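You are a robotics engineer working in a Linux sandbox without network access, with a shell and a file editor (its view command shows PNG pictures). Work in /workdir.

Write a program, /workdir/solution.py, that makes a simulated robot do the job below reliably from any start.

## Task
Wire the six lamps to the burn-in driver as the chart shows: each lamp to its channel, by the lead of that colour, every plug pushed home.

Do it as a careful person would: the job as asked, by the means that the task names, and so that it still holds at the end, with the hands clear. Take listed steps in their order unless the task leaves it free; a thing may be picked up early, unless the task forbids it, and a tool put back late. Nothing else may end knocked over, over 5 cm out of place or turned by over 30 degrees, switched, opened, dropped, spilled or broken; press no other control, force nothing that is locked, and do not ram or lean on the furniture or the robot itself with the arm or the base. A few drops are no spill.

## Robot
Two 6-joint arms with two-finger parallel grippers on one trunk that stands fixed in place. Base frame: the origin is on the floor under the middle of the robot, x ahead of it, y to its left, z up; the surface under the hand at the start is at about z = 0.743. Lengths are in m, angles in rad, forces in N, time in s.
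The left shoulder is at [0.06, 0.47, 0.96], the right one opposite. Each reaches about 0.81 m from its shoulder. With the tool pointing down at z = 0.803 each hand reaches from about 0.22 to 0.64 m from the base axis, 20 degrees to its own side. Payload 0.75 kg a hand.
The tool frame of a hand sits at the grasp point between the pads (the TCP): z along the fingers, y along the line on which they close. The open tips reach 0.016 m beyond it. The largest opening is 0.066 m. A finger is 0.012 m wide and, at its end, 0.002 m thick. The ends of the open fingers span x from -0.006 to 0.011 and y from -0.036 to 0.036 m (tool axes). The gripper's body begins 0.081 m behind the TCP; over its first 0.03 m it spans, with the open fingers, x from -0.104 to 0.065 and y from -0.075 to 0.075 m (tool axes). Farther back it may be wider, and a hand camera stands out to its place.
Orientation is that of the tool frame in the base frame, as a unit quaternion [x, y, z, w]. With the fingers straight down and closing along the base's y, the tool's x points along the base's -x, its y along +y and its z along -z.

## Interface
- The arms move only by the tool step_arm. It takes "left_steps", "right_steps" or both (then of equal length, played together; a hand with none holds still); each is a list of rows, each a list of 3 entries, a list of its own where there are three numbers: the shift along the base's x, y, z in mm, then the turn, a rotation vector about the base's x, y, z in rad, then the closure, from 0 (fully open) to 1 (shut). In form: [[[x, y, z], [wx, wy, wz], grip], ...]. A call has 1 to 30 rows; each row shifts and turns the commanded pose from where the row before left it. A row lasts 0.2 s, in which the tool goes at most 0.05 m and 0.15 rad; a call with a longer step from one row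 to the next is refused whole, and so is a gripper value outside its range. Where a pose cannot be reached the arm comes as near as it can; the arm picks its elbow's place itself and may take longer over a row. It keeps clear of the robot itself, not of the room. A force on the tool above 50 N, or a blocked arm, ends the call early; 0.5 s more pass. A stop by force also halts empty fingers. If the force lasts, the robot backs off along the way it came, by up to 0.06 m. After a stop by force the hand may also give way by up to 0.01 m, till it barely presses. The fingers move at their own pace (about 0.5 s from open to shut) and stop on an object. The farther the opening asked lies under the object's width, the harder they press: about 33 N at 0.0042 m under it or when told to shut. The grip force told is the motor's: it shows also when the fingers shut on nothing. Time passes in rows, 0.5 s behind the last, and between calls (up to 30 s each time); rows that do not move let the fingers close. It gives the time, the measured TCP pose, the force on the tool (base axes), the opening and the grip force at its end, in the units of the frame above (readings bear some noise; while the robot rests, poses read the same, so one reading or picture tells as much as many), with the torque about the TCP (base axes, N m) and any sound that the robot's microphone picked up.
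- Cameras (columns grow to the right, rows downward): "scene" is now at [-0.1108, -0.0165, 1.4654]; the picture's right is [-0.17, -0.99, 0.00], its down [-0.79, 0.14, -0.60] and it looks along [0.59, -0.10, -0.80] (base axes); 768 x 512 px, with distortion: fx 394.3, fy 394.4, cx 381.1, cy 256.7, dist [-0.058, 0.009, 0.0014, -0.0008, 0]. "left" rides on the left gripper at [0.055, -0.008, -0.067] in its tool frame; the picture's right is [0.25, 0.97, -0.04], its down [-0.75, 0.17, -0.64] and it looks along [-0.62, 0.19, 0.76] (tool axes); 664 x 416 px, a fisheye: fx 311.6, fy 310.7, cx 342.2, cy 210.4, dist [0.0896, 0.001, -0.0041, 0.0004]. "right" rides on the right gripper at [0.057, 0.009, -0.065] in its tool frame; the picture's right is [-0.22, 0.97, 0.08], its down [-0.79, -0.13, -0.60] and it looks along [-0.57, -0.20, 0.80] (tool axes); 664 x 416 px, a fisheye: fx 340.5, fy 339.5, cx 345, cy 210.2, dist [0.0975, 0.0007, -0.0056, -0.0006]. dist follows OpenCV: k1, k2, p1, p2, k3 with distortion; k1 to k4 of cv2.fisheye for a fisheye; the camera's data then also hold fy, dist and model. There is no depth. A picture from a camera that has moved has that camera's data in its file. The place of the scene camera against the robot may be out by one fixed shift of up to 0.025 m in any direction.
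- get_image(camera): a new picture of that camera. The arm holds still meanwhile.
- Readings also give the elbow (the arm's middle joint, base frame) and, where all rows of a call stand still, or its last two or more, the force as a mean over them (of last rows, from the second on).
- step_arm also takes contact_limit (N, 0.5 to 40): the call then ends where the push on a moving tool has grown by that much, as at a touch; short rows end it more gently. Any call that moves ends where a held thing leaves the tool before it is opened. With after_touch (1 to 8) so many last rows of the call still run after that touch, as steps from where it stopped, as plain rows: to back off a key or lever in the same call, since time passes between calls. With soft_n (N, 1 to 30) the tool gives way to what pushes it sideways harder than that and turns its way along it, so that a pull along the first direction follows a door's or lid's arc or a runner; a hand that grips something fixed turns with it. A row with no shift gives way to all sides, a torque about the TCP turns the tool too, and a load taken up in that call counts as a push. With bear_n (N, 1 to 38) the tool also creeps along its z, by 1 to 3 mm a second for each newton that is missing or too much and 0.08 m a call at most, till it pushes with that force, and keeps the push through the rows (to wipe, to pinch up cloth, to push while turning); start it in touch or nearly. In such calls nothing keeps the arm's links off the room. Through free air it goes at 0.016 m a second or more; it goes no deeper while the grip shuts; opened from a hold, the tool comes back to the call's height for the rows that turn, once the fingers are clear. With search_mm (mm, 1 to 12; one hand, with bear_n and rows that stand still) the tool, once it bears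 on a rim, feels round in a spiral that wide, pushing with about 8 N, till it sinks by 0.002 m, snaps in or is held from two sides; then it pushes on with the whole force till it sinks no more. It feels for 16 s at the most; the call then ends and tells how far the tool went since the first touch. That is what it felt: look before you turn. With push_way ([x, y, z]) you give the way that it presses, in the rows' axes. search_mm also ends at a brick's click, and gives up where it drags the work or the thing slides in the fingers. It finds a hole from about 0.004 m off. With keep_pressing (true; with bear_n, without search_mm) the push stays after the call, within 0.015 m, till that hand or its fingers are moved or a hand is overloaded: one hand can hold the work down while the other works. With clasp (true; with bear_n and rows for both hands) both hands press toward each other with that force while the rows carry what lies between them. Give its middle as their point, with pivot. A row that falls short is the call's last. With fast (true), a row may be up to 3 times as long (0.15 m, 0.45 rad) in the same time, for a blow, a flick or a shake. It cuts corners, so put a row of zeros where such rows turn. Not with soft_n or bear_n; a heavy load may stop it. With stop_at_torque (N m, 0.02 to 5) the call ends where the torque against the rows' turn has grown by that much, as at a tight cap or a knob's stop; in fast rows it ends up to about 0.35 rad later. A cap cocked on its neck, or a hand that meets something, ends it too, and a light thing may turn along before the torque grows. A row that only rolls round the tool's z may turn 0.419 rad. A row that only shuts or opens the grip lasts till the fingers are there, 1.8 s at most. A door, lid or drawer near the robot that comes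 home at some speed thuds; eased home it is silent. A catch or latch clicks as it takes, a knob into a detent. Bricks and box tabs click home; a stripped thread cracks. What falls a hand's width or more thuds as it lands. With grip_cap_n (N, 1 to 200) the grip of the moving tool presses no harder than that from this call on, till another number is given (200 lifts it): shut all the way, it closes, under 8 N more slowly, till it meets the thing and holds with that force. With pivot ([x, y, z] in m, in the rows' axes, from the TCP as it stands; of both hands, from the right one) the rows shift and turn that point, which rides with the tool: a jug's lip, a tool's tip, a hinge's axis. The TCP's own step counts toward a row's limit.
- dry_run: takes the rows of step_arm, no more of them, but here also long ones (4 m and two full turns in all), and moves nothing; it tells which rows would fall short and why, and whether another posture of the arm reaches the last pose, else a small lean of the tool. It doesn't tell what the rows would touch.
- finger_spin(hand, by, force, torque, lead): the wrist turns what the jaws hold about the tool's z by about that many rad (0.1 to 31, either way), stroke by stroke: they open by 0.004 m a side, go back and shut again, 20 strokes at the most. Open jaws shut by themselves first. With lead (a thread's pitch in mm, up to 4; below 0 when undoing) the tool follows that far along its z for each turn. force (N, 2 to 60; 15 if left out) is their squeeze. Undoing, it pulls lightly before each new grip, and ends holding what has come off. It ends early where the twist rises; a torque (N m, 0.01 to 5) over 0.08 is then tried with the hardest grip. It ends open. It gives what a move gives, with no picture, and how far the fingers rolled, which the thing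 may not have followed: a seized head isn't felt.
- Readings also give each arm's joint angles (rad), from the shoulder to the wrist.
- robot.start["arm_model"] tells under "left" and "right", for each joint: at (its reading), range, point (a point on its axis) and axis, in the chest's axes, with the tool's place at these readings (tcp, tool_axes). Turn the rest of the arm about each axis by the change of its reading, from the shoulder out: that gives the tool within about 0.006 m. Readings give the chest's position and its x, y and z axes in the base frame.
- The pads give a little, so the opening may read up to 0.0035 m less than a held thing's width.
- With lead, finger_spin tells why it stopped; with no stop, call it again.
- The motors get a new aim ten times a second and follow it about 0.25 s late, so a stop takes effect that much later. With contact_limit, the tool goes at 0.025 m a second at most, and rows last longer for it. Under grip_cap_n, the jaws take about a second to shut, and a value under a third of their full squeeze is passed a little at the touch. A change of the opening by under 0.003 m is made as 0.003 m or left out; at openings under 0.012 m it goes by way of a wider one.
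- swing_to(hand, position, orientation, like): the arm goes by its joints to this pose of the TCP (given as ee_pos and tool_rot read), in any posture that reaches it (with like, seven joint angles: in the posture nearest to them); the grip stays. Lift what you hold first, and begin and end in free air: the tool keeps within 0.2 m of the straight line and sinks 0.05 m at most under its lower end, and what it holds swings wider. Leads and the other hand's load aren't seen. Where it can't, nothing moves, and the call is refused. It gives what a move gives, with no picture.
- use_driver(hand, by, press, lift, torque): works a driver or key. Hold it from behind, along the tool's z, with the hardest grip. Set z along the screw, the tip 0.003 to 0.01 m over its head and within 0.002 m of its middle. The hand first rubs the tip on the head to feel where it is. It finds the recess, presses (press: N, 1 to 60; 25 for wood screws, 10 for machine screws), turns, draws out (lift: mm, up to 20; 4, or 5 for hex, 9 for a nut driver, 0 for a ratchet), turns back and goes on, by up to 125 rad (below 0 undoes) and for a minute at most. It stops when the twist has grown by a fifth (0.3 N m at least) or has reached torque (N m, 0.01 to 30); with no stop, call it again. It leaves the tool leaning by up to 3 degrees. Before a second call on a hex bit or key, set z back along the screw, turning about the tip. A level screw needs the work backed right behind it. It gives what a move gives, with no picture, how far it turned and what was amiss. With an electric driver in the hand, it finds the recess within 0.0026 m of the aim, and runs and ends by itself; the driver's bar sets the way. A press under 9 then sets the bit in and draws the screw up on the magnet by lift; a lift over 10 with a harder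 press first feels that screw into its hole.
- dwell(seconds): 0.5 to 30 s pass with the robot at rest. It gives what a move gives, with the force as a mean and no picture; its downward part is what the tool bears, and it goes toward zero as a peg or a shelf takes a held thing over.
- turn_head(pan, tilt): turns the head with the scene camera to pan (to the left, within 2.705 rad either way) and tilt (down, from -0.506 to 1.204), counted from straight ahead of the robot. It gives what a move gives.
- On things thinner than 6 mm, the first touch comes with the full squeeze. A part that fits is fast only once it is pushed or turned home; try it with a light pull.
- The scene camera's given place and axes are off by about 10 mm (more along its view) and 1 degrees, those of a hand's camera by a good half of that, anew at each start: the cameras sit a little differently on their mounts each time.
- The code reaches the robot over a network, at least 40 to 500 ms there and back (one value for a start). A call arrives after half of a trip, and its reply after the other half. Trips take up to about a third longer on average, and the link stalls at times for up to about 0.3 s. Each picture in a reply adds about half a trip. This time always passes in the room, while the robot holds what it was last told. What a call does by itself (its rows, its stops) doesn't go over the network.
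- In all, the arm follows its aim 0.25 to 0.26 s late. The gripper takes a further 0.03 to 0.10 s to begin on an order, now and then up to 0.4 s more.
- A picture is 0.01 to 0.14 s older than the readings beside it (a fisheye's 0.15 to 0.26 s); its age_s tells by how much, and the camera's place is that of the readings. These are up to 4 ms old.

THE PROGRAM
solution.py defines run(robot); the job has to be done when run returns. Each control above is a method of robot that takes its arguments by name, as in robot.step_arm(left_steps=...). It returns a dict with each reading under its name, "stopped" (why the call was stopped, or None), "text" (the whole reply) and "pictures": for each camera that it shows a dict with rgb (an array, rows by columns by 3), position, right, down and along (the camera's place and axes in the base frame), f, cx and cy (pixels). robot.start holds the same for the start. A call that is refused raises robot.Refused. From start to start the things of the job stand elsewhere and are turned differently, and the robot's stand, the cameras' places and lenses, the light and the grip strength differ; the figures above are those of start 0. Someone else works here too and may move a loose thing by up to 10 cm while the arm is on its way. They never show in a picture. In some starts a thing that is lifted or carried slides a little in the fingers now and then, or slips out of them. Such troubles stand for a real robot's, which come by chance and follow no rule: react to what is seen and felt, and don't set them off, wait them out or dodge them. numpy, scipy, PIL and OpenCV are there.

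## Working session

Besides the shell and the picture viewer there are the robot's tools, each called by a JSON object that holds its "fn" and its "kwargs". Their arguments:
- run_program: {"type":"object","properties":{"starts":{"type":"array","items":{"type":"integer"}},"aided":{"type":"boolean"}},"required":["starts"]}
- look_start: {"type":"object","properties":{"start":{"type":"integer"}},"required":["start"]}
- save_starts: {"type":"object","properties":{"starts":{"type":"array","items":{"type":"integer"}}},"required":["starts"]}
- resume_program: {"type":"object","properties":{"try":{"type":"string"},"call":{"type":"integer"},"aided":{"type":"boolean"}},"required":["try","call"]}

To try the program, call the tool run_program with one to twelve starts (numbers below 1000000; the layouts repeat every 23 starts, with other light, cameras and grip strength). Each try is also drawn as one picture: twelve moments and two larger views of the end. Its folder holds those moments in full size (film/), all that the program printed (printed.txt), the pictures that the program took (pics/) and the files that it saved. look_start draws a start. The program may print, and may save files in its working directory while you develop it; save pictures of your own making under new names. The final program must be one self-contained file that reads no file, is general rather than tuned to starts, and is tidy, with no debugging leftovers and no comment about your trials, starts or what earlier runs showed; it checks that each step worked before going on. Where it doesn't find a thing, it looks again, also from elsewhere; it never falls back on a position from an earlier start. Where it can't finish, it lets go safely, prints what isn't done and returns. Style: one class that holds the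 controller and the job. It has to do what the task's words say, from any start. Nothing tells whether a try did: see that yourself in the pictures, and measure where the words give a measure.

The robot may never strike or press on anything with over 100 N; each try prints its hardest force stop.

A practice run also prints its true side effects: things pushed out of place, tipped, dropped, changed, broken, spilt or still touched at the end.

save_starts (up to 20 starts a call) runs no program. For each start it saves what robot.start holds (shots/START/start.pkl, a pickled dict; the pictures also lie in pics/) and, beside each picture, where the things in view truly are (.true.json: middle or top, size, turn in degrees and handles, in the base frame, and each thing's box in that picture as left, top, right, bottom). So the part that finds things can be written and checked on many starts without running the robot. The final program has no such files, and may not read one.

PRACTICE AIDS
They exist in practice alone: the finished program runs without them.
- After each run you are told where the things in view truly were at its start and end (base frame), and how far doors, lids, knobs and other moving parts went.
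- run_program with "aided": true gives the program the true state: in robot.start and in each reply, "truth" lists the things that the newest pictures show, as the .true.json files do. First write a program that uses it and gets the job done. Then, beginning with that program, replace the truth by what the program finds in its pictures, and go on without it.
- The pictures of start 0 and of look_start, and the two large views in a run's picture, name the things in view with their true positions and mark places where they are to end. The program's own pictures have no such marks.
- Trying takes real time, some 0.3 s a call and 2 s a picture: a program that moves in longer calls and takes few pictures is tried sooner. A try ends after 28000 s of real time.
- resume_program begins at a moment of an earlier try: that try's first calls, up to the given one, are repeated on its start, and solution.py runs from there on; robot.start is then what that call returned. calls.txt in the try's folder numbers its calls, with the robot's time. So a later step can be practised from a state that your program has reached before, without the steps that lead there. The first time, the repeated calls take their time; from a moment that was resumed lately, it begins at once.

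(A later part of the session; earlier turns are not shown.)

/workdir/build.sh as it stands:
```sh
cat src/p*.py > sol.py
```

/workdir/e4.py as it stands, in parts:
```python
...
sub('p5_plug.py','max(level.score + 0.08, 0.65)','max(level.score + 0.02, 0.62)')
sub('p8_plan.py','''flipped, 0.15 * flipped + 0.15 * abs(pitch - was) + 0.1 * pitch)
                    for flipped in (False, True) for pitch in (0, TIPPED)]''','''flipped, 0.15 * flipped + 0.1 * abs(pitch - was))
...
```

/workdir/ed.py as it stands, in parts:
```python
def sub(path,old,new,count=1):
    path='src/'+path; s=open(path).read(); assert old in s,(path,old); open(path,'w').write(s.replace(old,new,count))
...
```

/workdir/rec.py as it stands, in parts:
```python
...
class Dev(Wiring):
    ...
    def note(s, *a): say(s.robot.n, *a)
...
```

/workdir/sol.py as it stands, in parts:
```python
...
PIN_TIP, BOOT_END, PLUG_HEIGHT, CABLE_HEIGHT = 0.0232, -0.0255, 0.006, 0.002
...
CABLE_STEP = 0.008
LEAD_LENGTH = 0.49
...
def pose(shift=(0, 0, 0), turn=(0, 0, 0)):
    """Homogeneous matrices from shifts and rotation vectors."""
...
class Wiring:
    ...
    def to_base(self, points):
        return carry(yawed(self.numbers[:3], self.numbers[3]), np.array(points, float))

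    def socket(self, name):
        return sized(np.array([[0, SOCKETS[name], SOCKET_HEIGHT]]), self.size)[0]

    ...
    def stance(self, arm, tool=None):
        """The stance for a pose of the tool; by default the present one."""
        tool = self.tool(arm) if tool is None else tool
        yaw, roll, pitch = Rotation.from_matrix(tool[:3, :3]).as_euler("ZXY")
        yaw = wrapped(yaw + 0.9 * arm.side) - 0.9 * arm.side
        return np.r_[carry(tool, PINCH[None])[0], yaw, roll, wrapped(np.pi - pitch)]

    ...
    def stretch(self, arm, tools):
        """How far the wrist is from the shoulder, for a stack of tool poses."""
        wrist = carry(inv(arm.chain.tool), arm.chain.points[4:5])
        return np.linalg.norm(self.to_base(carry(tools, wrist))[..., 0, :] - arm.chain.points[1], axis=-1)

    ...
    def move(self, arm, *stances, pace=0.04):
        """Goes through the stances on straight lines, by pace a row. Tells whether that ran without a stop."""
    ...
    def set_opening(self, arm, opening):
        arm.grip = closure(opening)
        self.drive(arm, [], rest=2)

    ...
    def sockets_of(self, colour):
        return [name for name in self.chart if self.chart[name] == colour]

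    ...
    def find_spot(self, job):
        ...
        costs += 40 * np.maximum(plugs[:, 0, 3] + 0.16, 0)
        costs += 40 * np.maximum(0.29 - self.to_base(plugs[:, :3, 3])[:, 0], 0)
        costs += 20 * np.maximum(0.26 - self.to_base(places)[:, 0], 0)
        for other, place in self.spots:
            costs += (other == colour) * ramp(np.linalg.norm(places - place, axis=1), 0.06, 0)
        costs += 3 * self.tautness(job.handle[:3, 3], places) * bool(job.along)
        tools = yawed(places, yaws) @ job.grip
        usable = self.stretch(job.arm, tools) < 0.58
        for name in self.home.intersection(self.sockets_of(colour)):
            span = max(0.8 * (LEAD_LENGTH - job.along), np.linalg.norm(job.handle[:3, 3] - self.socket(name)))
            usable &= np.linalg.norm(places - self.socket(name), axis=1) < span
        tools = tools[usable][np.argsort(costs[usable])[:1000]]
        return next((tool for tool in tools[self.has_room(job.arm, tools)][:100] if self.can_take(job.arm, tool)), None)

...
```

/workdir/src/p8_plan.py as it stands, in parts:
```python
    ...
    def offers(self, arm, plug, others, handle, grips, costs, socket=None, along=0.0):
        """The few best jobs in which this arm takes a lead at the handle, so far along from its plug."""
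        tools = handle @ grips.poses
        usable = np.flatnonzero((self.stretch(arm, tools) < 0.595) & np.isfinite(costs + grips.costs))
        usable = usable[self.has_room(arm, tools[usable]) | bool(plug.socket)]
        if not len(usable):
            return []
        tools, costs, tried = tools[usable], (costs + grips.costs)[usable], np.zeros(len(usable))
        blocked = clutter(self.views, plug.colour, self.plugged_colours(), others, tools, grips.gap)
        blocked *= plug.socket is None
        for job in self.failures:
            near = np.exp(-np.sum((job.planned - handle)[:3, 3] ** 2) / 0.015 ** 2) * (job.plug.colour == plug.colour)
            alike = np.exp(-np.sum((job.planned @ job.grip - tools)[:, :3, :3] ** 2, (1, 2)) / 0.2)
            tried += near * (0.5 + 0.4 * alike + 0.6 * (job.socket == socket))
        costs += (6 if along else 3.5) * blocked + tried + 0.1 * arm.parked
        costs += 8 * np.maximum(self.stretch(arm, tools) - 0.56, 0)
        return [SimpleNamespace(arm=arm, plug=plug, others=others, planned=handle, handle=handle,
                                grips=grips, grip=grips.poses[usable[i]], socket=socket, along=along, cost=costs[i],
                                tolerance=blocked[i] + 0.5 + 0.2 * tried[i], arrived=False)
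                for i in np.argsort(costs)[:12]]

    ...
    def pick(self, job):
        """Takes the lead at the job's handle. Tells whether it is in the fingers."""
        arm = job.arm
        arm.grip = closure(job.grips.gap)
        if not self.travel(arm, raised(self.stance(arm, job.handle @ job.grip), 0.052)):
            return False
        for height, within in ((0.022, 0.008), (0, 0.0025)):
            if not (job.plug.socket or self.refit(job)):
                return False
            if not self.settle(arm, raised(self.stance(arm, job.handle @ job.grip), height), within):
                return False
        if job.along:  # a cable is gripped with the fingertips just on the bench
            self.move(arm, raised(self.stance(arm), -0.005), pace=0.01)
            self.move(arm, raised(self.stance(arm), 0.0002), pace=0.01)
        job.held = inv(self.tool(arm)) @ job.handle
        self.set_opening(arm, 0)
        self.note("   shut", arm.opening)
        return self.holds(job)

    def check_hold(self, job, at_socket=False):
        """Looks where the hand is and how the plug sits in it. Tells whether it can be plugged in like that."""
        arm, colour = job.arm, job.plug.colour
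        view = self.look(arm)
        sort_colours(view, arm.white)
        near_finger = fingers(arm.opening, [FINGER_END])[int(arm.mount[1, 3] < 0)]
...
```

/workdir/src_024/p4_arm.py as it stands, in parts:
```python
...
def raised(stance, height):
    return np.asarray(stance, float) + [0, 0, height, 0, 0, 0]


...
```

```bash
cd /workdir && python3 lg.py 024_start90 | cut -c1-200; for s in 88 89 91 92 93 94 95 96 97 98; do grep END runs/024_start$s/out.txt; done
```

```text
== 024_start90
11 mount 1.0
21 sightings [True, True, True, True, True]
29 mount 0.92
39 sightings [True, True, True, True, True]
54 r white N a0.0 c-1.57 t0.58 (-49,-204,-1034)>(-169,-256) blk1.0 FAILED
76 l white N a0.0 c-1.7 t0.87 (-50,-164,1094)>(-163,-191) refit0.94/0.65 FAILED
97 r white N a0.177 c-1.8 t0.5 (-71,-346,686)>(-294,-408) s2.5
126 l green N a0.0 c-1.43 t0.5 (-37,-32,-249)>(-266,-11) blk1.0 FAILED
146 l green N a0.121 c-1.72 t0.5 (-46,-101,472)>(-269,-119) s2.5
176 l yellow N a0.0 c-0.15 t0.5 (-89,149,-1338)>(-226,132) blk1.0 FAILED
198 l yellow N a0.034 c0.06 t0.5 (-97,188,1600)>(-257,120) s2.2
232 l red A a0.0 c0.4 t0.5 (-150,-5,-1778) s11.2 pin[0.1,0.3,-1.0]r-0.0/0.363 1.7/17 3.3/22 4.9/25 5.5/32 8.9/32* seat9.4/34 iA:1.0[-0.5,-0.2]
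278 l blue B a0.0 c0.5 t0.5 (-200,-13,-1805) s11.2 pin[0.4,-0.9,-0.5]r-0.0/0.371 1.9/13 3.3/20 4.6/22 5.3/29 6.5/34 9.1/30* seat9.6/30 iB:1.0[-0.3,-0.2]
324 l green 1 a0.0 c0.77 t0.5 (-134,-27,228) s11.2 pin[0.9,0.3,-0.1]r-0.0/0.448 2.3/18 3.2/23 5.0/26 6.6/16 9.5/31* seat10.5/30 i1:1.0[-0.1,-0.1]
368 l blue 3 a0.0 c0.66 t0.5 (-201,63,-2285) s11.2 pin[0.1,0.3,0.0]r-0.0/0.497 1.9/18 3.7/25 4.9/30 6.1/29 9.2/24* seat9.7/21 i3:1.0[0.0,-0.1]
414 l yellow C a0.0 c0.55 t0.5 (-147,143,-1085) s11.2 pin[0.3,0.2,0.2]r-0.0/0.386 1.9/13 2.4/18 3.5/22 5.6/31 9.7/32* seat9.9/35 iC:1.0[-0.4,-0.2]
458 l red 2 a0.0 c0.7 t0.5 (-157,28,-1591) s11.2 pin[0.6,-1.5,-0.7]r-0.0/0.467 2.3/23 3.9/21 5.4/25 8.1/31 10.0/41* seat10.1/40 i2:1.0[-0.2,-0.1]
502 l green N a0.0 c1.22 t0.5 (-120,-86,-2397)>(-187,-155) s11.2
532 r green D a0.0 c0.45 t0.5 (-177,-165,-1106) s11.2 pin[0.0,-0.2,-1.5]r0.5/0.518 2.8/21 4.4/27 6.0/31 7.0/34 9.4/36 11.5/47* iD:1.0[-0.2,-0.0]
576 l orange 4 a0.0 c0.52 t0.5 (-216,-59,1320) s11.2 pin[-1.0,-0.5,-1.1]r-0.0/0.512 -0.6/22 1.1/20 2.1/28 3.9/33 6.7/27* seat7.2/39 i4:1.0[-0.9,-0.1]
619 r white E a0.0 c0.84 t0.5 (-147,-323,742) blk1.0 FAILED
640 r orange F a0.0 c1.9 t0.62 (-332,-66,2183) blkinf FAILED
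663 r white E a0.0 c1.87 t0.5 (-243,-390,3620) refit0.6/-0.01 s4.7 FAILED
691 r white E a0.0 c2.15 t0.53 (-211,-373,3882) refit0.39/-0.01 FAILED
715 r white N a0.05 c2.35 t0.5 (-170,-349,418)>(-209,-383) s2.8
745 l yellow N a0.0 c2.59 t0.5 (-145,115,1046)>(-163,71) refit0.79/0.5 s0.0 FAILED
772 r white N a0.0 c2.61 t0.51 (-154,-402,-116)>(-166,-335) refit0.91/0.64 blkinf FAILED
793 r white E a0.0 c1.17 t0.71 (-153,-403,2951) blk1.0 FAILED
816 r white N a0.041 c2.92 t0.53 (-210,-391,196)>(-257,-347) s4.0 FAILED
844 r white E a0.0 c1.73 t0.73 (-241,-392,3158) refit0.58/-0.05 s3.1 FAILED
872 r white E a0.0 c0.33 t0.5 (-180,-355,435) s11.2 pin[0.3,-0.3,0.8]r0.2/0.522 2.0/26 3.1/32 4.0/26 4.9/36 7.4/40* seat7.8/32 iE:0.99[-1.2,-0.1]
916 r white N a0.0 c2.36 t0.56 (-148,-412,-956)>(-199,-143) s11.2
944 r white N a0.0 c2.36 t0.5 (-183,-143,1156)>(-199,-83) s11.2
974 l white 6 a0.0 c0.59 t0.5 (-200,-101,1620) FAILED
998 l white 6 a0.0 c2.19 t0.8 (-200,-100,1621) s11.2 held1.0/1.0[-3.6,3.7,379.2]0.0112 held1.0/1.0[-4.0,4.0,376.4]0.0112 held1.0/1.0[-4.2,4.2,373.4]0.0112 pin[-0.3,-1.1,-0.8]r-0.4/0.521 -0.2/28 1.7/12
1044 r orange F a0.0 c2.08 t0.78 (-334,-64,2609) blk0.9 FAILED
1067 l yellow N a0.05 c3.54 t0.5 (-159,73,1193)>(-209,72) s5.3 FAILED
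1094 l yellow N a0.0 c3.98 t0.72 (-147,113,-1868)>(-187,84) blk1.0 FAILED
1115 r orange N a0.0 c3.47 t0.72 (-331,-66,2302)>(-271,-167) blk0.9 FAILED
1138 l yellow 5 a0.0 c3.42 t1.25 (-145,122,-499) refit0.39/0.7 FAILED
1159 l yellow N a0.034 c4.05 t0.68 (-155,83,1373)>(-197,60) s4.0 FAILED
1187 r orange N a0.177 c4.51 t0.61 (-194,-171,2650)>(-125,-227) s2.8
1217 r orange F a0.0 c1.65 t0.89 (-273,-151,2512) s11.2 pin[-0.6,-0.1,-0.4]r0.0/0.498 1.8/13 2.5/23 3.7/16 5.8/33 8.3/33 10.6/42* seat10.6/18 iF:1.0[-0.3,-0.1]
1281 l yellow 5 a0.0 c3.24 t1.05 (-145,116,1252) MISS00 refit0.76/0.49 refit0.73/0.48 s0.0 FAILED
1307 l yellow N a0.05 c4.92 t0.79 (-154,69,-1752)>(-209,72) s4.0 FAILED
1352 l yellow 5 a0.0 c4.2 t1.23 (-146,116,1251) MISS00 refit0.73/0.6 refit0.74/0.59 s0.0 FAILED
1411 l yellow N a0.121 c-1.39 t0.5 (-116,260,609)>(-233,372) MISS00-2 s2.2 1422:STOP FAILED
1458 l yellow N a0.0 c3.1 t1.57 (-102,144,-768)>(-163,108) MISS10 refit0.45/-0.0 FAILED
1496 l yellow N a0.0 c4.23 t1.79 (-102,144,-3918)>(-163,108) MISS10 refit0.55/0.72 blkinf FAILED
1552 l yellow N a0.066 c4.38 t0.51 (-98,187,-1383)>(-185,156) MISS110 blkinf FAILED
1608 l yellow N a0.082 c4.83 t0.59 (-98,203,-1583)>(-173,264) MISS110 blk1.0 FAILED
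1663 l yellow N a0.05 c5.07 t0.66 (-95,171,1458)>(-185,144) MISS10-1 s0.0 FAILED
1724 l yellow N a0.185 c5.25 t0.51 (-119,299,-683)>(-209,276) MISS110 s1.9
1772 l yellow N a0.0 c2.58 t0.64 (-117,162,1556)>(-154,108) MISS10 refit0.76/0.49 s12.1
1801 l yellow 5 a0.0 c3.66 t1.14 (-138,141,-2175) refit0.68/0.0 s0.0 FAILED
1827 l yellow N a0.034 c3.92 t0.51 (-129,163,-1482)>(-173,240) s1.5
1858 l yellow 5 a0.0 c0.4 t1.38 (-73,221,-126) refit0.49/-0.01 FAILED
1880 l yellow N a0.0 c-0.54 t0.6 (-74,221,-3268)>(-163,312) refit0.46/-0.0 FAILED
1903 l yellow N a0.082 c-0.9 t0.62 (-145,219,-369)>(-185,156) blk1.0 FAILED
1925 l yellow N a0.0 c0.05 t0.9 (-73,221,-3267)>(-163,312) refit0.44/-0.0 FAILED
1948 l yellow 5 a0.0 c-0.98 t1.93 (-71,219,108) refit0.69/-0.01flip FAILED
1970 l yellow N a0.082 c-0.14 t0.89 (-144,219,-634)>(-185,156) blk1.0 FAILED
1992 l yellow N a0.082 c0.52 t1.06 (-144,218,-360)>(-185,156) blk1.0 blk1.0 s3.7
2022 l yellow N a0.0 c3.45 t0.5 (-143,170,-2739)>(-211,84) s11.2
2053 l yellow 5 a0.0 c0.39 t0.51 (-203,84,-86) refit0.85/0.5 refit0.88/0.42 s11.2 held1.0/1.0[-0.2,3.7,384.5]0.0112 held1.0/1.0[-0.3,3.8,380.8]0.0112 held0.99/1.0[-0.3,3.8,377.0]0.0112 pin[-0.8,-0.9,-
2122 l yellow C a0.0 c0.0 t0.5 (-37,202,30) s6.5 pin[7.0,-0.3,-0.4]r-0.0/0.386 7.3/10 7.3/21 7.4/24 8.4/19 9.1/27 9.2/37 9.2/42 iC:1.0[-0.8,-0.1]
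2159 r white E a0.0 c0.1 t0.5 (-36,-274,-26) s6.5 pin[7.6,-0.3,-0.4]r-0.0/0.536 7.9/13 8.0/12 8.0/15 8.1/12 8.1/20 8.1/24 8.3/41 iE:0.99[-1.7,-0.1] iE:0.99[-1.7,-0.1]
2206 END [] 36 14
real 4654 cpu 392 MB 284
946 END [] 9 7
1016 END [] 4 8
1218 END [] 11 7
986 END [] 10 9
1066 END [] 11 8
820 END [] 4 4
987 END [] 10 8
939 END [] 8 5
782 END [] 2 3
805 END [] 3 4
```

```bash
cd /workdir && python3 - <<'E'
import cv2,numpy as np
r='runs/024_start128/'
ims=[cv2.imread(r+'job%04d.jpg'%n) for n in (113,143,828)]
cv2.imwrite('v/a.png',np.vstack(ims))
E
```

```text
(no output)
```

View /workdir/v/a.png

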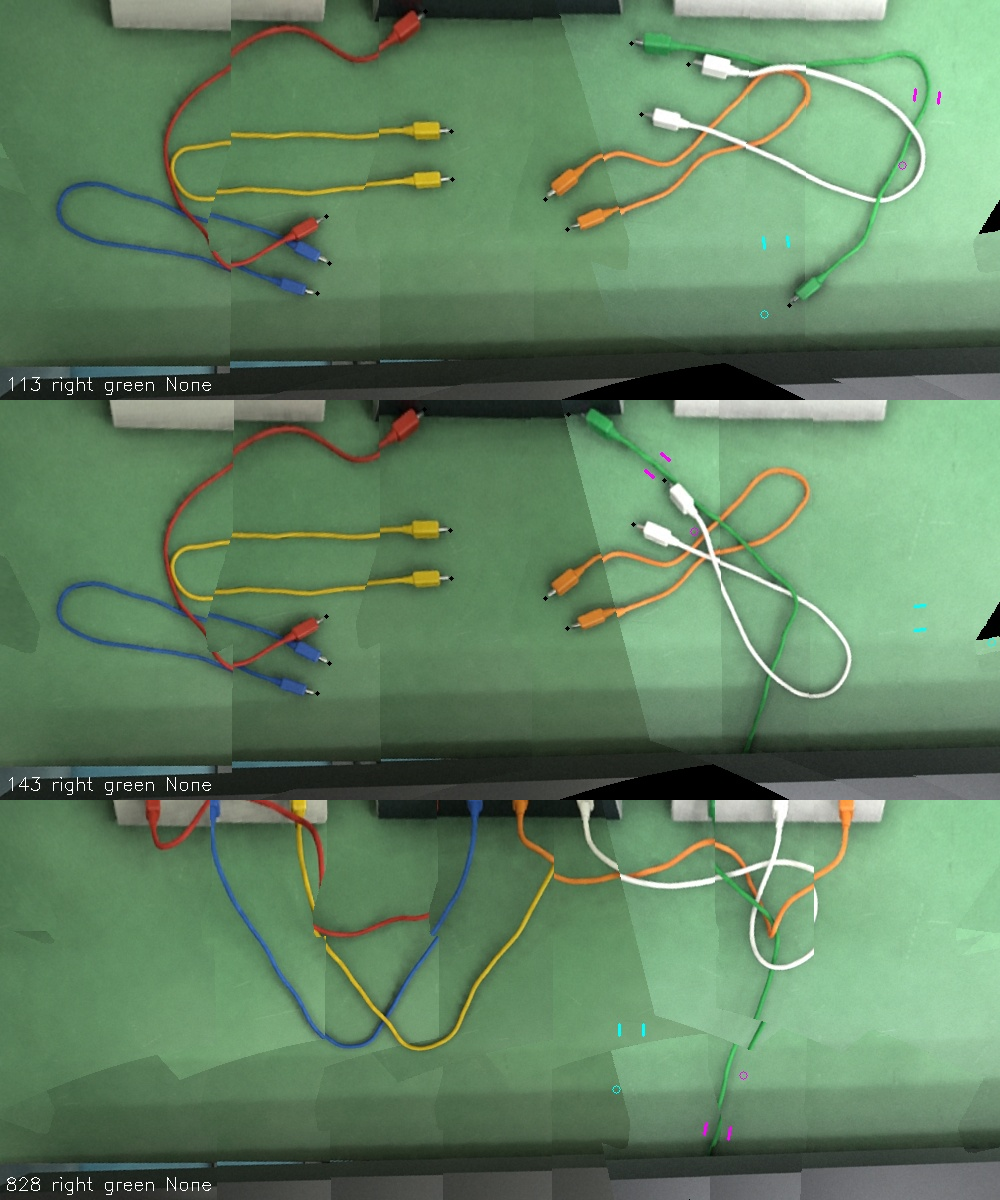

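```bash
cd /workdir && grep -n "^def \|^[A-Z_]* = " src/p5_plug.py && sed -n '/^def follow_cable/,$p;' src/p5_plug.py | head -5; sed -n '/^def cables_at/,$p' src/p5_plug.py
```

```text
5:def ramp(values, low, high):
9:def heading(angles):
13:def yaw_of(matrix):
17:def yawed(places, yaws):
21:def grid(*axes):
26:def bench_map(view, image):
32:def sort_colours(view, white):
55:def plug_solids(size):
64:def plug_outline(view, placed, size, count=60):
77:def match_plug(view, colour, plugs, shifts, size):
97:def fit_plug(view, colour, plug, spread, size):
119:def on_level(eye, place, height):
124:def place_plug(view, colour, eye, place, yaws, pitch, shifts, size):
136:def distinct(plugs):
146:def find_plugs(view, colour, size, near, within):
170:def mark_cables(view, plugs, size):
180:def cables_at(views, points):
191:def follow_cable(views, colour, place, way, first_turn=0.7):
206:def cable_of(views, plug, size):
212:def cable_pieces(plug, others):
220:def cable_end(views, colour, known):
239:def refit_cable(view, colour, guess):
249:def lead_across(view, plug, colours, size):
258:def unrolled(plug):
264:def grip_table(alongs, ends, yaws, rolls, leans, widths, above=0.001, depth=0.0055, gap=GAP):
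277:BENCH = grid(np.arange(-0.34, -0.01, 0.003), np.arange(-0.48, 0.48, 0.0035), [CABLE_HEIGHT])
279:FIRM_GRIPS = grip_table([-0.002, -0.007, 0.002], [0], [0], [0, -0.2, 0.2], FIRM_LEANS, SQUARELY)
280:SOCKET_GRIPS = grip_table([-0.003], [0], [0], SOCKET_ROLLS, [0.38], SQUARELY, above=-0.002, depth=0.02)
281:BOOT_GRIPS = grip_table([-0.021], [0], [0], SOCKET_ROLLS, [0.38], (0.002, 0.0132), above=-0.003, depth=0.02)
282:BODY_GRIPS = grip_table([-0.002, -0.009, 0.007], [0, np.pi], [0, -0.3, 0.3], [0, -0.2, 0.2, -0.35, 0.35],
284:CABLE_GRIPS = grip_table([0], [0, np.pi], [0, -0.35, 0.35, -0.65, 0.65], [0, -0.15, 0.15], [0.25, 0.05, -0.15, 0.45],
288:def clutter(views, colour, plugged, others, tools, gap):
304:def plug_distance(plugs, points):
def follow_cable(views, colour, place, way, first_turn=0.7):
    """Poses along a cable, CABLE_STEP apart, from a place and a way on; each points back to where it began."""
    own, poses, turns = list(COLOURS).index(colour), [], np.arange(-first_turn, first_turn + 0.01, 0.1)
    place, sure = np.r_[place[:2], CABLE_HEIGHT], 0
    while len(poses) < min(sure + 5, LEAD_LENGTH / CABLE_STEP):
def cables_at(views, points):
    """How much of each colour the nearest view shows at the points; below zero where none sees them."""
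    shown, nearest = np.full(points.shape[:-1] + (len(COLOURS),), -0.1), np.full(points.shape[:-1], np.inf)
    for view in views:
        local = carry(inv(view.camera), points)
        pixels, distance = project(view, local), np.linalg.norm(local, axis=-1)
        better = (distance < nearest) & (sample(1 - view.hidden, pixels) > 0.9)
        shown[better], nearest[better] = sample(view.cables, pixels)[better] / 255, distance[better]
    return shown


def follow_cable(views, colour, place, way, first_turn=0.7):
    """Poses along a cable, CABLE_STEP apart, from a place and a way on; each points back to where it began."""
    own, poses, turns = list(COLOURS).index(colour), [], np.arange(-first_turn, first_turn + 0.01, 0.1)
    place, sure = np.r_[place[:2], CABLE_HEIGHT], 0
    while len(poses) < min(sure + 5, LEAD_LENGTH / CABLE_STEP):
        shown = cables_at(views, place + heading(way + turns)[:, None] * CABLE_STEP * np.c_[[0.5, 1, 1.5, 2]])
        fits = gaussian_filter1d(np.maximum(shown[..., own], 0.4 * shown.max(-1)).mean(1), 1.0, mode="nearest")
        best = np.argmax(fits - 0.05 * np.abs(turns))
        way += turns[best]
        place, turns = place + CABLE_STEP * heading(way), np.linspace(-0.9, 0.9, 19)
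        poses.append(yawed(place, way + np.pi))
        sure = len(poses) if shown[best, 1, own] > 0.4 else sure
    return poses[:sure]


def cable_of(views, plug, size):
    """Poses along a plug's cable, as far as it shows."""
    boot = carry(plug.pose, np.array([[BOOT_END * size, 0, 0]]))[0]
    return follow_cable(views, plug.colour, boot, yaw_of(plug.pose) + np.pi)


def cable_pieces(plug, others):
    """A plug's cable as seen from its own end, and from the other one: how far along each piece is, and its pose."""
    near = [(step * CABLE_STEP - BOOT_END, piece) for step, piece in enumerate(plug.cable, 1)]
    far = [(LEAD_LENGTH - step * CABLE_STEP - BOOT_END, piece @ ABOUT_TURN)
           for other in others if other.colour == plug.colour for step, piece in enumerate(other.cable[:40], 1)]
    return near, far[::-1]


def cable_end(views, colour, known):
    """A stand-in for a plug that isn't seen, where its cable runs out farthest from the known places; or None."""
    shown = cables_at(views, BENCH)[:, list(COLOURS).index(colour)]
    traces = [[]]
    while len(traces) < 7 and shown.max() > 0.5:
        start = BENCH[np.argmax(shown - np.linalg.norm((BENCH - BENCH.mean(0)) * [2, 0.5, 0], axis=1))]
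        shown[np.linalg.norm(BENCH - start, axis=1) < 0.04] = 0
        there = follow_cable(views, colour, start, 0.0, np.pi)
        back = there and follow_cable(views, colour, start, yaw_of(there[0]))
        traces.append([piece @ ABOUT_TURN for piece in back[::-1]] + there)
    trace = min(traces, key=lambda trace: abs(len(trace) * CABLE_STEP - LEAD_LENGTH))
    if len(trace) < 5:
        return None
    cable = max(trace, [piece @ ABOUT_TURN for piece in trace[::-1]],
                key=lambda cable: min((np.linalg.norm(cable[0][:3, 3] - place) for place in known), default=0))
    plug = cable[0] @ pose([-BOOT_END, 0, 0])
    return SimpleNamespace(colour=colour, pose=plug, place=plug[:3, 3], score=0, socket=None, cable=cable[1:])


def refit_cable(view, colour, guess):
    """The pose of the piece of cable nearest to a guess, or None."""
    trials = grid([0], np.arange(-0.016, 0.0161, 0.0005), [0], np.linspace(-0.4, 0.4, 9))
    poses = guess @ yawed(trials[:, :3], trials[:, 3])
    probes = grid(np.linspace(-0.008, 0.008, 5), [-0.005, -0.0015, 0.0015, 0.005], [0])
    shown = cables_at([view], carry(poses, probes))[..., list(COLOURS).index(colour)]
    fits = shown @ np.where(np.abs(probes[:, 1]) < 0.003, 0.1, -0.05) - 10 * np.abs(trials[:, 1])
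    return poses[np.argmax(fits)] if fits.max() > 0.4 else None


def lead_across(view, plug, colours, size):
    """Whether a lead of one of the colours lies across the pin of the held plug; poses are in the tool frame."""
    probes = grid(np.arange(0.015, 0.0225, 0.001), np.linspace(-0.008, 0.008, 17), [PLUG_HEIGHT]) * size
    pixels = project(view, carry(inv(view.camera) @ plug, probes)).reshape(-1, 17, 2)
    seen = sample(1 - cover(view, inv(view.camera), fingers(view.opening, [FINGER_END]), 1), pixels)
    shares = [np.sum(sample(view.masks[colour], pixels) * seen, 1) / np.maximum(seen.sum(1), 2) for colour in colours]
    return any(np.minimum(share[1:], share[:-1]).max() > 0.6 for share in shares)


def unrolled(plug):
    """A plug's pose without its turn about the pin."""
    turn = Rotation.from_euler("ZY", [yaw_of(plug), -np.arcsin(plug[2, 0])])
    return pose(plug[:3, 3], turn.as_rotvec())


def grip_table(alongs, ends, yaws, rolls, leans, widths, above=0.001, depth=0.0055, gap=GAP):
    """Poses of the tool about what it grips, the fingertips at most depth below that, and how awkward each is.

    The widths are the least and the largest opening at which the fingers hold the right thing.
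    """
    along, end, yaw, roll, lean = grid(alongs, ends, yaws, rolls, leans).T
    poses = stance_pose(np.c_[along, np.zeros((len(along), 2)), end + yaw, roll, lean])
    lowest = carry(poses, np.vstack(fingers(gap, [FINGER_END])))[..., 2].min(1)
    poses[:, 2, 3] += np.maximum(-depth - lowest, above)
    costs = np.abs(np.c_[along - alongs[0], end, yaw, roll, lean - leans[0]]) @ [25, 0.05, 0.8, 1.2, 1]
    return SimpleNamespace(poses=poses, costs=costs, leans=lean, widths=widths, gap=gap)


BENCH = grid(np.arange(-0.34, -0.01, 0.003), np.arange(-0.48, 0.48, 0.0035), [CABLE_HEIGHT])
FIRM_LEANS, SOCKET_ROLLS, SQUARELY = (0.38, 0.47, 0.56), (0, -0.25, 0.25, -0.45, 0.45), (0.0107, 0.0132)
FIRM_GRIPS = grip_table([-0.002, -0.007, 0.002], [0], [0], [0, -0.2, 0.2], FIRM_LEANS, SQUARELY)
SOCKET_GRIPS = grip_table([-0.003], [0], [0], SOCKET_ROLLS, [0.38], SQUARELY, above=-0.002, depth=0.02)
BOOT_GRIPS = grip_table([-0.021], [0], [0], SOCKET_ROLLS, [0.38], (0.002, 0.0132), above=-0.003, depth=0.02)
BODY_GRIPS = grip_table([-0.002, -0.009, 0.007], [0, np.pi], [0, -0.3, 0.3], [0, -0.2, 0.2, -0.35, 0.35],
                        [0.3, 0.1, -0.1, 0.5], (0.005, 0.019))
CABLE_GRIPS = grip_table([0], [0, np.pi], [0, -0.35, 0.35, -0.65, 0.65], [0, -0.15, 0.15], [0.25, 0.05, -0.15, 0.45],
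                         (0.0006, 0.0039), depth=CABLE_HEIGHT, gap=0.017)


def clutter(views, colour, plugged, others, tools, gap):
    """For a stack of tool poses: how surely the fingers would land on, or close round, something else (0 to 1).

    Leads of the plugged colours hang in the air near the rig, so there they are looked for above the bench, too.
    """
    probes = grid([-0.003, 0.0037, 0.0105], np.array([-1, -0.75, -0.35, 0.35, 0.75, 1]) * (gap / 2 + 0.0015), [0.014])
    points = carry(tools, probes)
    shown = cables_at(views, points)
    shown[(np.abs(probes[:, 1]) < 0.008) | (points[:, 6:7, 2] > 0.0105), list(COLOURS).index(colour)] = 0
    blocked = np.maximum(ramp(shown.max((1, 2)), 0.35, 0.85), ramp(plug_distance(others, points).min(1), 0.003, 0))
    rise = SOCKET_HEIGHT * ramp(points[..., :1], -0.16, -0.05) * [0, 0, 1]
    above = cables_at(views, np.hstack([points + share * rise for share in (0.25, 0.5, 0.75)]))
    above *= [other in plugged and other != colour for other in COLOURS]
    return np.maximum(blocked, 0.45 * ramp(above.sum(2).mean(1), 0, 0.06))


def plug_distance(plugs, points):
    """How far the points are from the nearest of the plugs, as seen from above."""
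    distance = np.full(points.shape[:-1], np.inf)
    for plug in plugs:
        outside = np.abs(carry(inv(unrolled(plug.pose)), points)[..., :2]) - [0.021, PLUG_HALF[1]]
        distance = np.minimum(distance, np.linalg.norm(np.maximum(outside, 0), axis=-1))
    return distance
```

```bash
cd /workdir && cat res.py && cat t66.py && grep -n "GRIPS\b" src/p4_arm.py | head -20 && sed -n '/^def make_grips/,$p' src/p4_arm.py
```

```text
def _stream(path):
    f=open(path,'rb'); out=[]
    while True:
        try: out.append(_pk.load(f))
        except (EOFError,_pk.UnpicklingError): return out
def run(robot):
    name,call,parked,code=RES[__import__('os').getcwd().split('start')[-1]]
    d = Dev(Recorder(robot))
    start=_pk.load(open(f'/workdir/runs/{name}/rec.pkl','rb'))[2]
    looks=_stream(f'/workdir/runs/{name}/looks.pkl')
    for a in d.arms:
        a.chain=make_chain(start,a.name)
        own=[l for l in looks if l['hand']==a.name]
        a.mount=own[-1]['mount']; a.white=own[-1]['white']; a.points=hand_points(a.mount); a.parked=a.name==parked
        for l in own:
            s=l['sighting']
            if s and l['call']<=call: a.sightings.append((l['joints'], s.camera, s.size, np.linalg.cholesky(inv(s.doubt + ARM_PLAY)).T))
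    l=[l for l in looks if l['call']<=call][-1]
    d.numbers=l['numbers']; d.expected[:5]=d.numbers[:5]; d.home=set(l['home']); d.take_readings(robot.start)
    d.chart=dict(zip("ABCDEF235164", ["red", "blue", "yellow", "green", "white", "orange"] * 2))
    d.seatings.update(d.home)
    try:
        for a in d.arms: d.learn_reach(a)
        def jobs(n):
            for _ in range(n):
                job=d.choose_job()
                if not job: return
                d.record(job); d.do(job)
        exec(code,dict(globals(),d=d,jobs=jobs))
        for a in d.arms: d.park(a)
    except Exception: say(_tb.format_exc())
    d.note("END", sorted(set(SOCKETS) - d.home), len(d.failures), len(d.spots))
# replays choose_job on recorded surveys: python3 t66.py RUN call...
from d2 import *
def replay(R,hi):
    cs=sorted(c for c in R.looks if c<=hi); k=len(cs)
    while R.looks[cs[k-1]]['sighting'] is None and R.looks[cs[k-1]]['opening']>0.06: k-=1
    cs=cs[k:]; j=R.job(hi); todo=[cs]
    def survey(x,z,lean):
        for c in (todo.pop() if todo else []):
            view=R.view(c); y=view.camera[1,3]
            view.plugs = [plug for colour in COLOURS if j.empty_sockets(colour) for plug in find_plugs(view, colour, j.size, np.array([x + 0.08, y]), 0.23)]
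            mark_cables(view, [plug for plug in view.plugs if plug.score > 0.6], j.size); j.views.append(view)
    j.survey=survey; j.note=lambda *a:0
    job=j.choose_job()
    if job: print(R.name,hi,job.arm.name, job.plug.colour, job.socket, round(job.along,3), round(job.cost,2), j.stance(job.arm, job.handle @ job.grip) * 1000, job.spot is not None and j.stance(job.arm, job.spot) * 1000)
    return j,job
if __name__=='__main__':
    R=Run(sys.argv[1])
    for c in sys.argv[2:]: replay(R,int(c))
```

```bash
cd /workdir && python3 - <<'E'
from ed import *
sub('p8_plan.py','''        self.note("   shut", arm.opening)
''','''        self.note("   shut", arm.opening)
        for _ in range(2):
            if job.along and arm.opening < 0.001:  # the cable runs above the bench, where the fingers don't meet
                self.set_opening(arm, job.grips.gap)
                self.move(arm, raised(self.stance(arm), 0.012), pace=0.01)
                self.set_opening(arm, 0)
                self.note("   shut", arm.opening)
''')
sub('p5_plug.py','''    """A stand-in for a plug that isn't seen, where its cable runs out farthest from the known places; or None."""
''','''    """A stand-in for a plug that isn't seen, where its cable runs out farthest from the known places; or None.

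    Where that is at the bench's near edge, the rest of the lead hangs over it.
    """
''')
sub('p5_plug.py','''    plug = cable[0] @ pose([-BOOT_END, 0, 0])
    return SimpleNamespace(colour=colour, pose=plug, place=plug[:3, 3], score=0, socket=None, cable=cable[1:])
''','''    if cable[0][0, 3] < -0.29 and cable[0][0, 0] < -0.5:
        unseen = np.arange(CABLE_STEP, min(LEAD_LENGTH - len(cable) * CABLE_STEP, 0.12), CABLE_STEP)
        cable = [cable[0] @ pose([ahead, 0, 0]) for ahead in unseen[::-1]] + cable
    plug = cable[0] @ pose([-BOOT_END, 0, 0])
    return SimpleNamespace(colour=colour, pose=plug, place=plug[:3, 3], score=0, socket=None, cable=cable[1:])
''')
E
grep -n "^7[89][0-9] \|^8[0-3][0-9] " runs/024_start128/out.txt | cut -c1-260 | tail -22; grep -n "meets_deck" -A4 src/p4_arm.py; cat src/p4_arm.py | sed -n '/^def hand_points/,/^def /p'
```

```text
253:794 plugs missing 1
254:811 plugs missing 1
255:828 plugs g0(-357,-199,2.8) missing 0
256:828 JOB right green None 0.05 5.82 0.51 [-311 -217    3 2958    0  250] [-209 -131    0]
257:829    CALL right hand out of reach, approached as far as the arm can: row 27 (row 27: the arm would meet the robot's body; short by 0.009 m and 0.105 rad)
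258:831    blocked [0.0 0.1 0.1] 0.51
259:832    CALL right hand out of reach, approached as far as the arm can: row 6 (row 6: the arm would meet the robot's body; short by 0.003 m and 0.035 rad)
260:833    CALL right hand out of reach, approached as far as the arm can: row 4 (row 4: the arm would meet the robot's body; short by 0.003 m and 0.035 rad)
261:834    CALL right hand out of reach, approached as far as the arm can: row 4 (row 4: the arm would meet the robot's body; short by 0.004 m and 0.035 rad)
262:835    CALL right hand out of reach, approached as far as the arm can: row 4 (row 4: the arm would meet the robot's body; short by 0.004 m and 0.035 rad)
263:839 FAILED
79:def meets_deck(points):
80-    return np.any((points[..., 0] < DECK_FRONT) & (points[..., 2] < DECK_TOP), -1)
81-
82-
83-def fit_mount(views, told):
def hand_points(mount):
    """Points all over the hand, with its fingers at the working gap."""
    between = [((part[:, None] + part) / 2)[np.triu_indices(len(part))] for part in fingers(GAP)]
    return np.vstack([*between, HAND_BODY, carry(mount, CAMERA_BODY)])


def meets_deck(points):
```

```bash
cd /workdir && python3 - <<'E'
from ed import *
sub('p8_plan.py','''        costs += 8 * np.maximum(self.stretch(arm, tools) - 0.56, 0)
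''','''        costs += 8 * np.maximum(self.stretch(arm, tools) - 0.56, 0)
        costs += 25 * np.maximum(0.24 - self.to_base(tools[:, :3, 3])[:, 0], 0) * bool(along)
''')
E
sed -n 235,253p runs/024_start128/out.txt | cut -c1-200; sed -n 780,800p runs/024_start128/calls.txt | cut -c1-120; grep -n "JOB" runs/024_start90/out.txt | sed -n 36,40p | cut -c1-150
```

```text
750    blocked [0.0 0.1 0.1] 0.5
752    refit 1.0 0.14 False [6.4 1.2 -6.6 -102.1 -296.2 -80.0]
752    blocked [0.0 0.1 0.1] 0.5
754    shut 0.011
756    held 0.75 1.0 [3.5 0.1 -3.3 3.5 -0.7 641.4] False 0.011
759    held 0.99 0.99 [3.4 0.1 -3.4 -2.7 -0.5 639.5] True 0.011
761    held 1.0 1.0 [3.2 0.0 -3.3 -4.0 -0.5 638.0] True 0.011
763    pin [-1.2 0.6 0.8] roll -0.0 stretch 0.46
764    push 4 0.4 17 False
765    push 8 0.4 26 False
766    push 12 1.2 16 False
767    push 16 2.0 28 False
768    push 20 2.7 28 False
769    push 24 4.5 26 False
770    push 28 6.7 33 False
771    push 32 9.0 41 True
772    seat 9.1 32
779 inspect 4 1.0 [-0.3 0.1 -0.1] True
794 plugs missing 1
780 1733.8 s step_arm
781 1734.2 s get_image
782 1737.8 s step_arm
783 1738.1 s get_image
784 1741.7 s step_arm
785 1742.1 s get_image
786 1745.6 s step_arm
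787 1746.0 s get_image
788 1749.2 s step_arm
789 1753.5 s step_arm
790 1753.9 s get_image
791 1757.1 s step_arm
792 1757.5 s get_image
793 1760.6 s step_arm
794 1761.0 s get_image
795 1764.1 s step_arm
796 1764.4 s get_image
797 1767.6 s step_arm
798 1767.9 s get_image
799 1771.1 s step_arm
800 1771.4 s get_image
332:1138 JOB left yellow 5 0.0 3.42 1.25 [-145  122   14 -499    0  -94] False
336:1159 JOB left yellow None 0.034 4.05 0.68 [-155   83    3 1373    0  250] [-197   60    0]
342:1187 JOB right orange None 0.177 4.51 0.61 [-194 -171    3 2650    0  250] [-125 -227 2824]
347:1217 JOB right orange F 0.0 1.65 0.89 [-273 -151    6 2512    0  387] False
367:1281 JOB left yellow 5 0.0 3.24 1.05 [-145  116   12 1252    0 -237] False
```

```bash
cd /workdir && python3 - <<'E'
import cv2,numpy as np
r='runs/024_start90/'
ims=[cv2.imread(r+'job%04d.jpg'%n) for n in (414,745,1281,1458,1858,1992)]
ims=[cv2.resize(i[0:300,150:550],None,fx=1.1,fy=1.1) for i in ims]
cv2.imwrite('v/a.png',np.vstack([np.hstack(ims[:3]),np.hstack(ims[3:])]))
E
```

```text
(no output)
```

View /workdir/v/a.png

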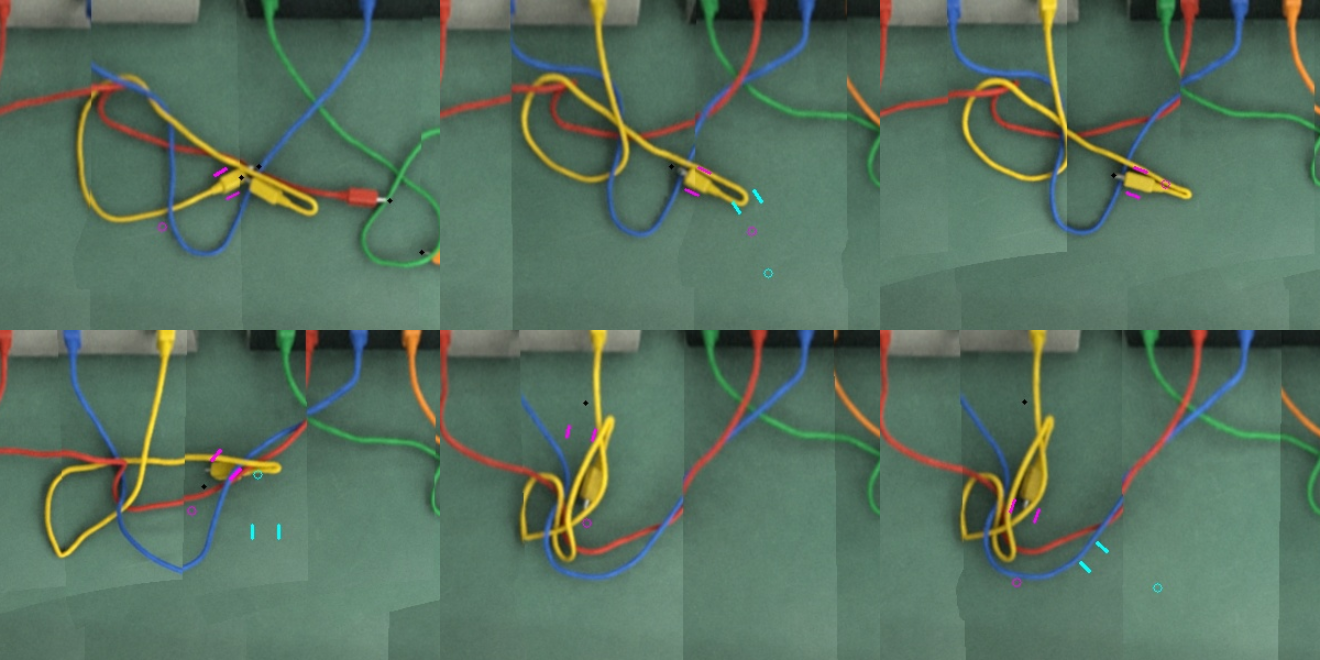

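```bash
cd /workdir && grep -n "inspect [EDF] \|pop\|thud" runs/024_start90/out.txt | cut -c1-150; cat d2.py | head -60; sh build.sh && (cat sol.py rec.py res.py; echo "RES={'128':('024_start128',779,'right','jobs(6)')}") > solution.py
```

```text
175:561 inspect D 1.0 [-0.2 -0.5 -0.0] True
270:901 inspect E 0.99 [-1.2 0.0 -0.1] True
364:1249 inspect F 1.0 [-0.3 0.1 -0.1] True
520:2103 inspect F 1.0 [-0.2 0.0 -0.2] True
521:2105 inspect E 0.99 [-1.5 0.2 -0.1] True
522:2107 inspect D 0.97 [-0.2 0.1 -0.1] True
535:2144 inspect E 0.99 [-1.5 0.2 -0.1] True
547:2180 inspect E 0.99 [-1.7 0.1 -0.1] True
548:2182 inspect D 0.98 [0.0 0.2 -0.1] True
549:2184 inspect E 0.99 [-1.7 0.1 -0.1] True
550:2186 inspect F 1.0 [-0.4 0.0 -0.1] True
from sol import *
import pickle,json,time,sys,glob,re
np.set_printoptions(precision=1,suppress=True,linewidth=200)
def u8(rgb,g=1): return np.ascontiguousarray((255*(np.clip(rgb,0,255)/255)**g).astype(np.uint8)[...,::-1])
def stream(path):
    f=open(path,'rb'); out=[]
    while True:
        try: out.append(pickle.load(f))
        except (EOFError,pickle.UnpicklingError): return out
def toolpose(s,h): return pose(s[h+'_ee_pos'],Rotation.from_quat(s[h+'_tool_rot']).as_rotvec())
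class Fake:
    def __init__(s,start): s.start=start
class Run:
    def __init__(s,name):
        s.name=name; s.L=stream(f'runs/{name}/rec.pkl'); s.looks={l['call']:l for l in stream(f'runs/{name}/looks.pkl')}
        s.white={}; s.mount={}
        for l in s.looks.values():
            s.mount[l['hand']]=l['mount']
            if l['white'] is not None: s.white[l['hand']]=l['white']
        s.numbers=l['numbers']; s.size=s.numbers[4]
    def raw(s,call):
        name,k,r=s.L[call]; p=dict(r['pictures'][k['camera']]); p['rgb']=cv2.imdecode(p['rgb'],1)[...,::-1]; return make_view(p)
    def view(s,call,colours=True):
        v=s.raw(call); l=s.looks[call]; v.__dict__.update(l)
        v.hidden=cover(v,inv(v.mount),fingers(v.opening),4)
        if colours: sort_colours(v,s.white[v.hand])
        return v
    def job(s,call):
        """the controller as it was after that call"""
        j=Wiring(Fake(s.L[0][2])); j.note=print
        n=max(i for i in range(call+1) if 'left_ee_pos' in s.L[i][2]); j.take_readings(s.L[n][2])
        l=s.looks[max(c for c in s.looks if c<=call)]; j.numbers=l['numbers']; j.home=set(l['home'])
        j.chart=dict(zip("ABCDEF235164", ["red", "blue", "yellow", "green", "white", "orange"] * 2))
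        for a in j.arms:
            a.mount=s.mount[a.name]; a.points=hand_points(a.mount); a.white=s.white[a.name]; a.parked=a.name!=l['hand']
        for a in j.arms: j.learn_reach(a)
        return j
def flip(im): return np.ascontiguousarray(im[::-1,::-1])
def tile(ims,cols,path='v/a.png',k=1):
    h=max(i.shape[0] for i in ims); w=max(i.shape[1] for i in ims)
    ims=[cv2.copyMakeBorder(np.uint8(i),0,h-i.shape[0],0,w-i.shape[1],cv2.BORDER_CONSTANT) for i in ims]
    ims+= [0*ims[0]]*(-len(ims)%cols)
    im=np.vstack([np.hstack(ims[i:i+cols]) for i in range(0,len(ims),cols)])
    cv2.imwrite(path,cv2.resize(im,None,fx=k,fy=k,interpolation=cv2.INTER_AREA if k<1 else cv2.INTER_CUBIC))
def shot(r,c,g=1):
    v=r.raw(c); im=u8(v.rgb,g); im=flip(im) if c in r.looks else im
    cv2.putText(im,str(c),(5,20),0,.7,(255,255,255),2); return im
def mosaic(views,z=0.003):
    P = grid(np.arange(0.02, -0.42, -0.001), np.arange(0.5, -0.5, -0.001), [z]).reshape(440, 1000, 3)
    im = np.zeros((440, 1000, 3), np.uint8); best = np.full((440, 1000), np.inf)
    for v in views:
        loc = carry(inv(v.camera), P); px = project(v, loc); d = np.linalg.norm(loc, axis=-1); b = (d < best) & (sample(1 - v.hidden, px) > .9)
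        im[b] = sample(v.rgb, px)[b][:, ::-1]; best[b] = d[b]
    return im
if __name__=='__main__':
    r=Run(sys.argv[1]); cs=[int(a) for a in sys.argv[4:]]
    tile([shot(r,c) for c in cs],int(sys.argv[2]),k=float(sys.argv[3]))
PAL=np.float32([[0,0,255],[0,140,255],[0,255,255],[0,220,0],[255,80,0],[255,255,255]])
def labels(v): return flip(np.uint8(np.clip(np.dstack([v.masks[c] for c in COLOURS])@PAL,0,255)*(1-v.hidden[...,None])+60*v.hidden[...,None]))
def around(r,c,P,w=60,k=3,g=0.7):
```

{"fn": "resume_program", "kwargs": {"try": "024_start128", "call": 779}}

```text
start 128: the program ran to its end; ended at 2566 s after 398 calls; force stops 0; side effects: none; picture: runs/025_start128/film.png
truly, at the start (base frame, m): red lead middle [0.505, 0.391, 0.8]; red plug middle [0.437, 0.333, 0.755], turned -40.0 degrees; red plug middle [0.499, 0.245, 0.755], turned 159.0 degrees; blue lead middle [0.323, 0.468, 0.751]; blue plug middle [0.253, 0.343, 0.755], turned -145.0 degrees; blue plug middle [0.305, 0.326, 0.755], turned -87.0 degrees; yellow lead middle [0.379, 0.348, 0.751]; yellow plug middle [0.354, 0.206, 0.755], turned 114.0 degrees; yellow plug middle [0.402, 0.206, 0.755], turned 106.0 degrees; green lead middle [0.463, -0.164, 0.752]; green plug middle [0.442, -0.028, 0.755], turned -85.0 degrees; green plug middle [0.464, -0.017, 0.755], turned -152.0 degrees; white lead middle [0.43, -0.088, 0.757]; white plug middle [0.418, 0.054, 0.755], turned 108.0 degrees; white plug middle [0.465, 0.047, 0.755], turned -98.0 degrees; orange lead middle [0.387, -0.069, 0.752]
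truly, at the end (base frame, m): red lead middle [0.453, 0.326, 0.783]; red plug middle [0.501, 0.192, 0.788], turned 85.0 degrees; red plug middle [0.508, 0.481, 0.788], turned -91.0 degrees; blue lead middle [0.379, 0.288, 0.766]; blue plug middle [0.5, 0.155, 0.788], turned 73.0 degrees; blue plug middle [0.505, 0.411, 0.789], turned -11.0 degrees; yellow lead middle [0.376, 0.216, 0.765]; yellow plug middle [0.498, 0.08, 0.788], turned 159.0 degrees; yellow plug middle [0.504, 0.341, 0.788], turned -170.0 degrees; green lead middle [0.224, -0.019, 0.714]; green plug middle [0.428, -0.077, 0.765], turned -104.0 degrees; white lead middle [0.41, -0.074, 0.782]; white plug middle [0.497, 0.043, 0.788], turned 93.0 degrees; white plug middle [0.491, -0.138, 0.788], turned 137.0 degrees; orange lead middle [0.419, -0.052, 0.781]; orange plug middle [0.49, -0.208, 0.788], turned 88.0 degrees
```

```bash
cd /workdir && python3 lg.py 025_start128 | cut -c1-260; grep -n "CALL" runs/025_start128/out.txt | cut -c1-200; ls runs/025_start128
```

```text
== 025_start128
49 r orange N a0.258 c-0.14 t0.53 (-41,-170,-691)>(-173,-323) MISS220 s0.0 s0.0 s0.5 FAILED
115 r orange N a0.194 c4.1 t1.5 (-54,-111,1008)>(-221,-371) MISS220 blk1.0 blk1.0 s0.0 s0.0 s0.0 FAILED
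184 r green N a0.041 c4.8 t0.5 (-237,-243,2600)>(-233,-155) MISS220 FAILED
242 r green N a0.145 c-2.04 t0.5 (-132,-273,-199)>(-245,-95) MISS220 blk1.0 FAILED
298 r orange N a0.209 c4.8 t1.58 (-53,-128,1050)>(-173,-299) MISS220 blkinf FAILED
353 r green N a0.05 c4.91 t0.5 (-207,-259,3100)>(-233,-143) MISS220 s0.0 s0.7 s2.1 372:HEARD: POP i5:1.0[-0.4,-0.2] iD:0.26[-7.5,-2.9]
398 END ['1', '4', 'D'] 5 1
47:372    CALL heard: pop
calls.txt
film
film.png
job0049.jpg
job0115.jpg
job0184.jpg
job0242.jpg
job0298.jpg
job0353.jpg
looks.pkl
out.txt
pics
printed.txt
rec.pkl
solution.py
```

```bash
cd /workdir && python3 - <<'E'
from ed import *
sub('p8_plan.py','''        for name in self.home.intersection(self.sockets_of(colour)):
            span = max(0.8 * (LEAD_LENGTH - job.along), np.linalg.norm(job.handle[:3, 3] - self.socket(name)))
''','''        length = LEAD_LENGTH if job.plug.score else len(job.plug.cable) * CABLE_STEP
        for name in self.home.intersection(self.sockets_of(colour)):
            span = max(0.8 * (length - job.along), np.linalg.norm(job.handle[:3, 3] - self.socket(name)))
''')
E
sh build.sh && (cat sol.py rec.py res.py; echo "RES={'128':('024_start128',779,'right','d.home.add(\"4\"); jobs(5)')}") > solution.py
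```

```text
(no output)
```

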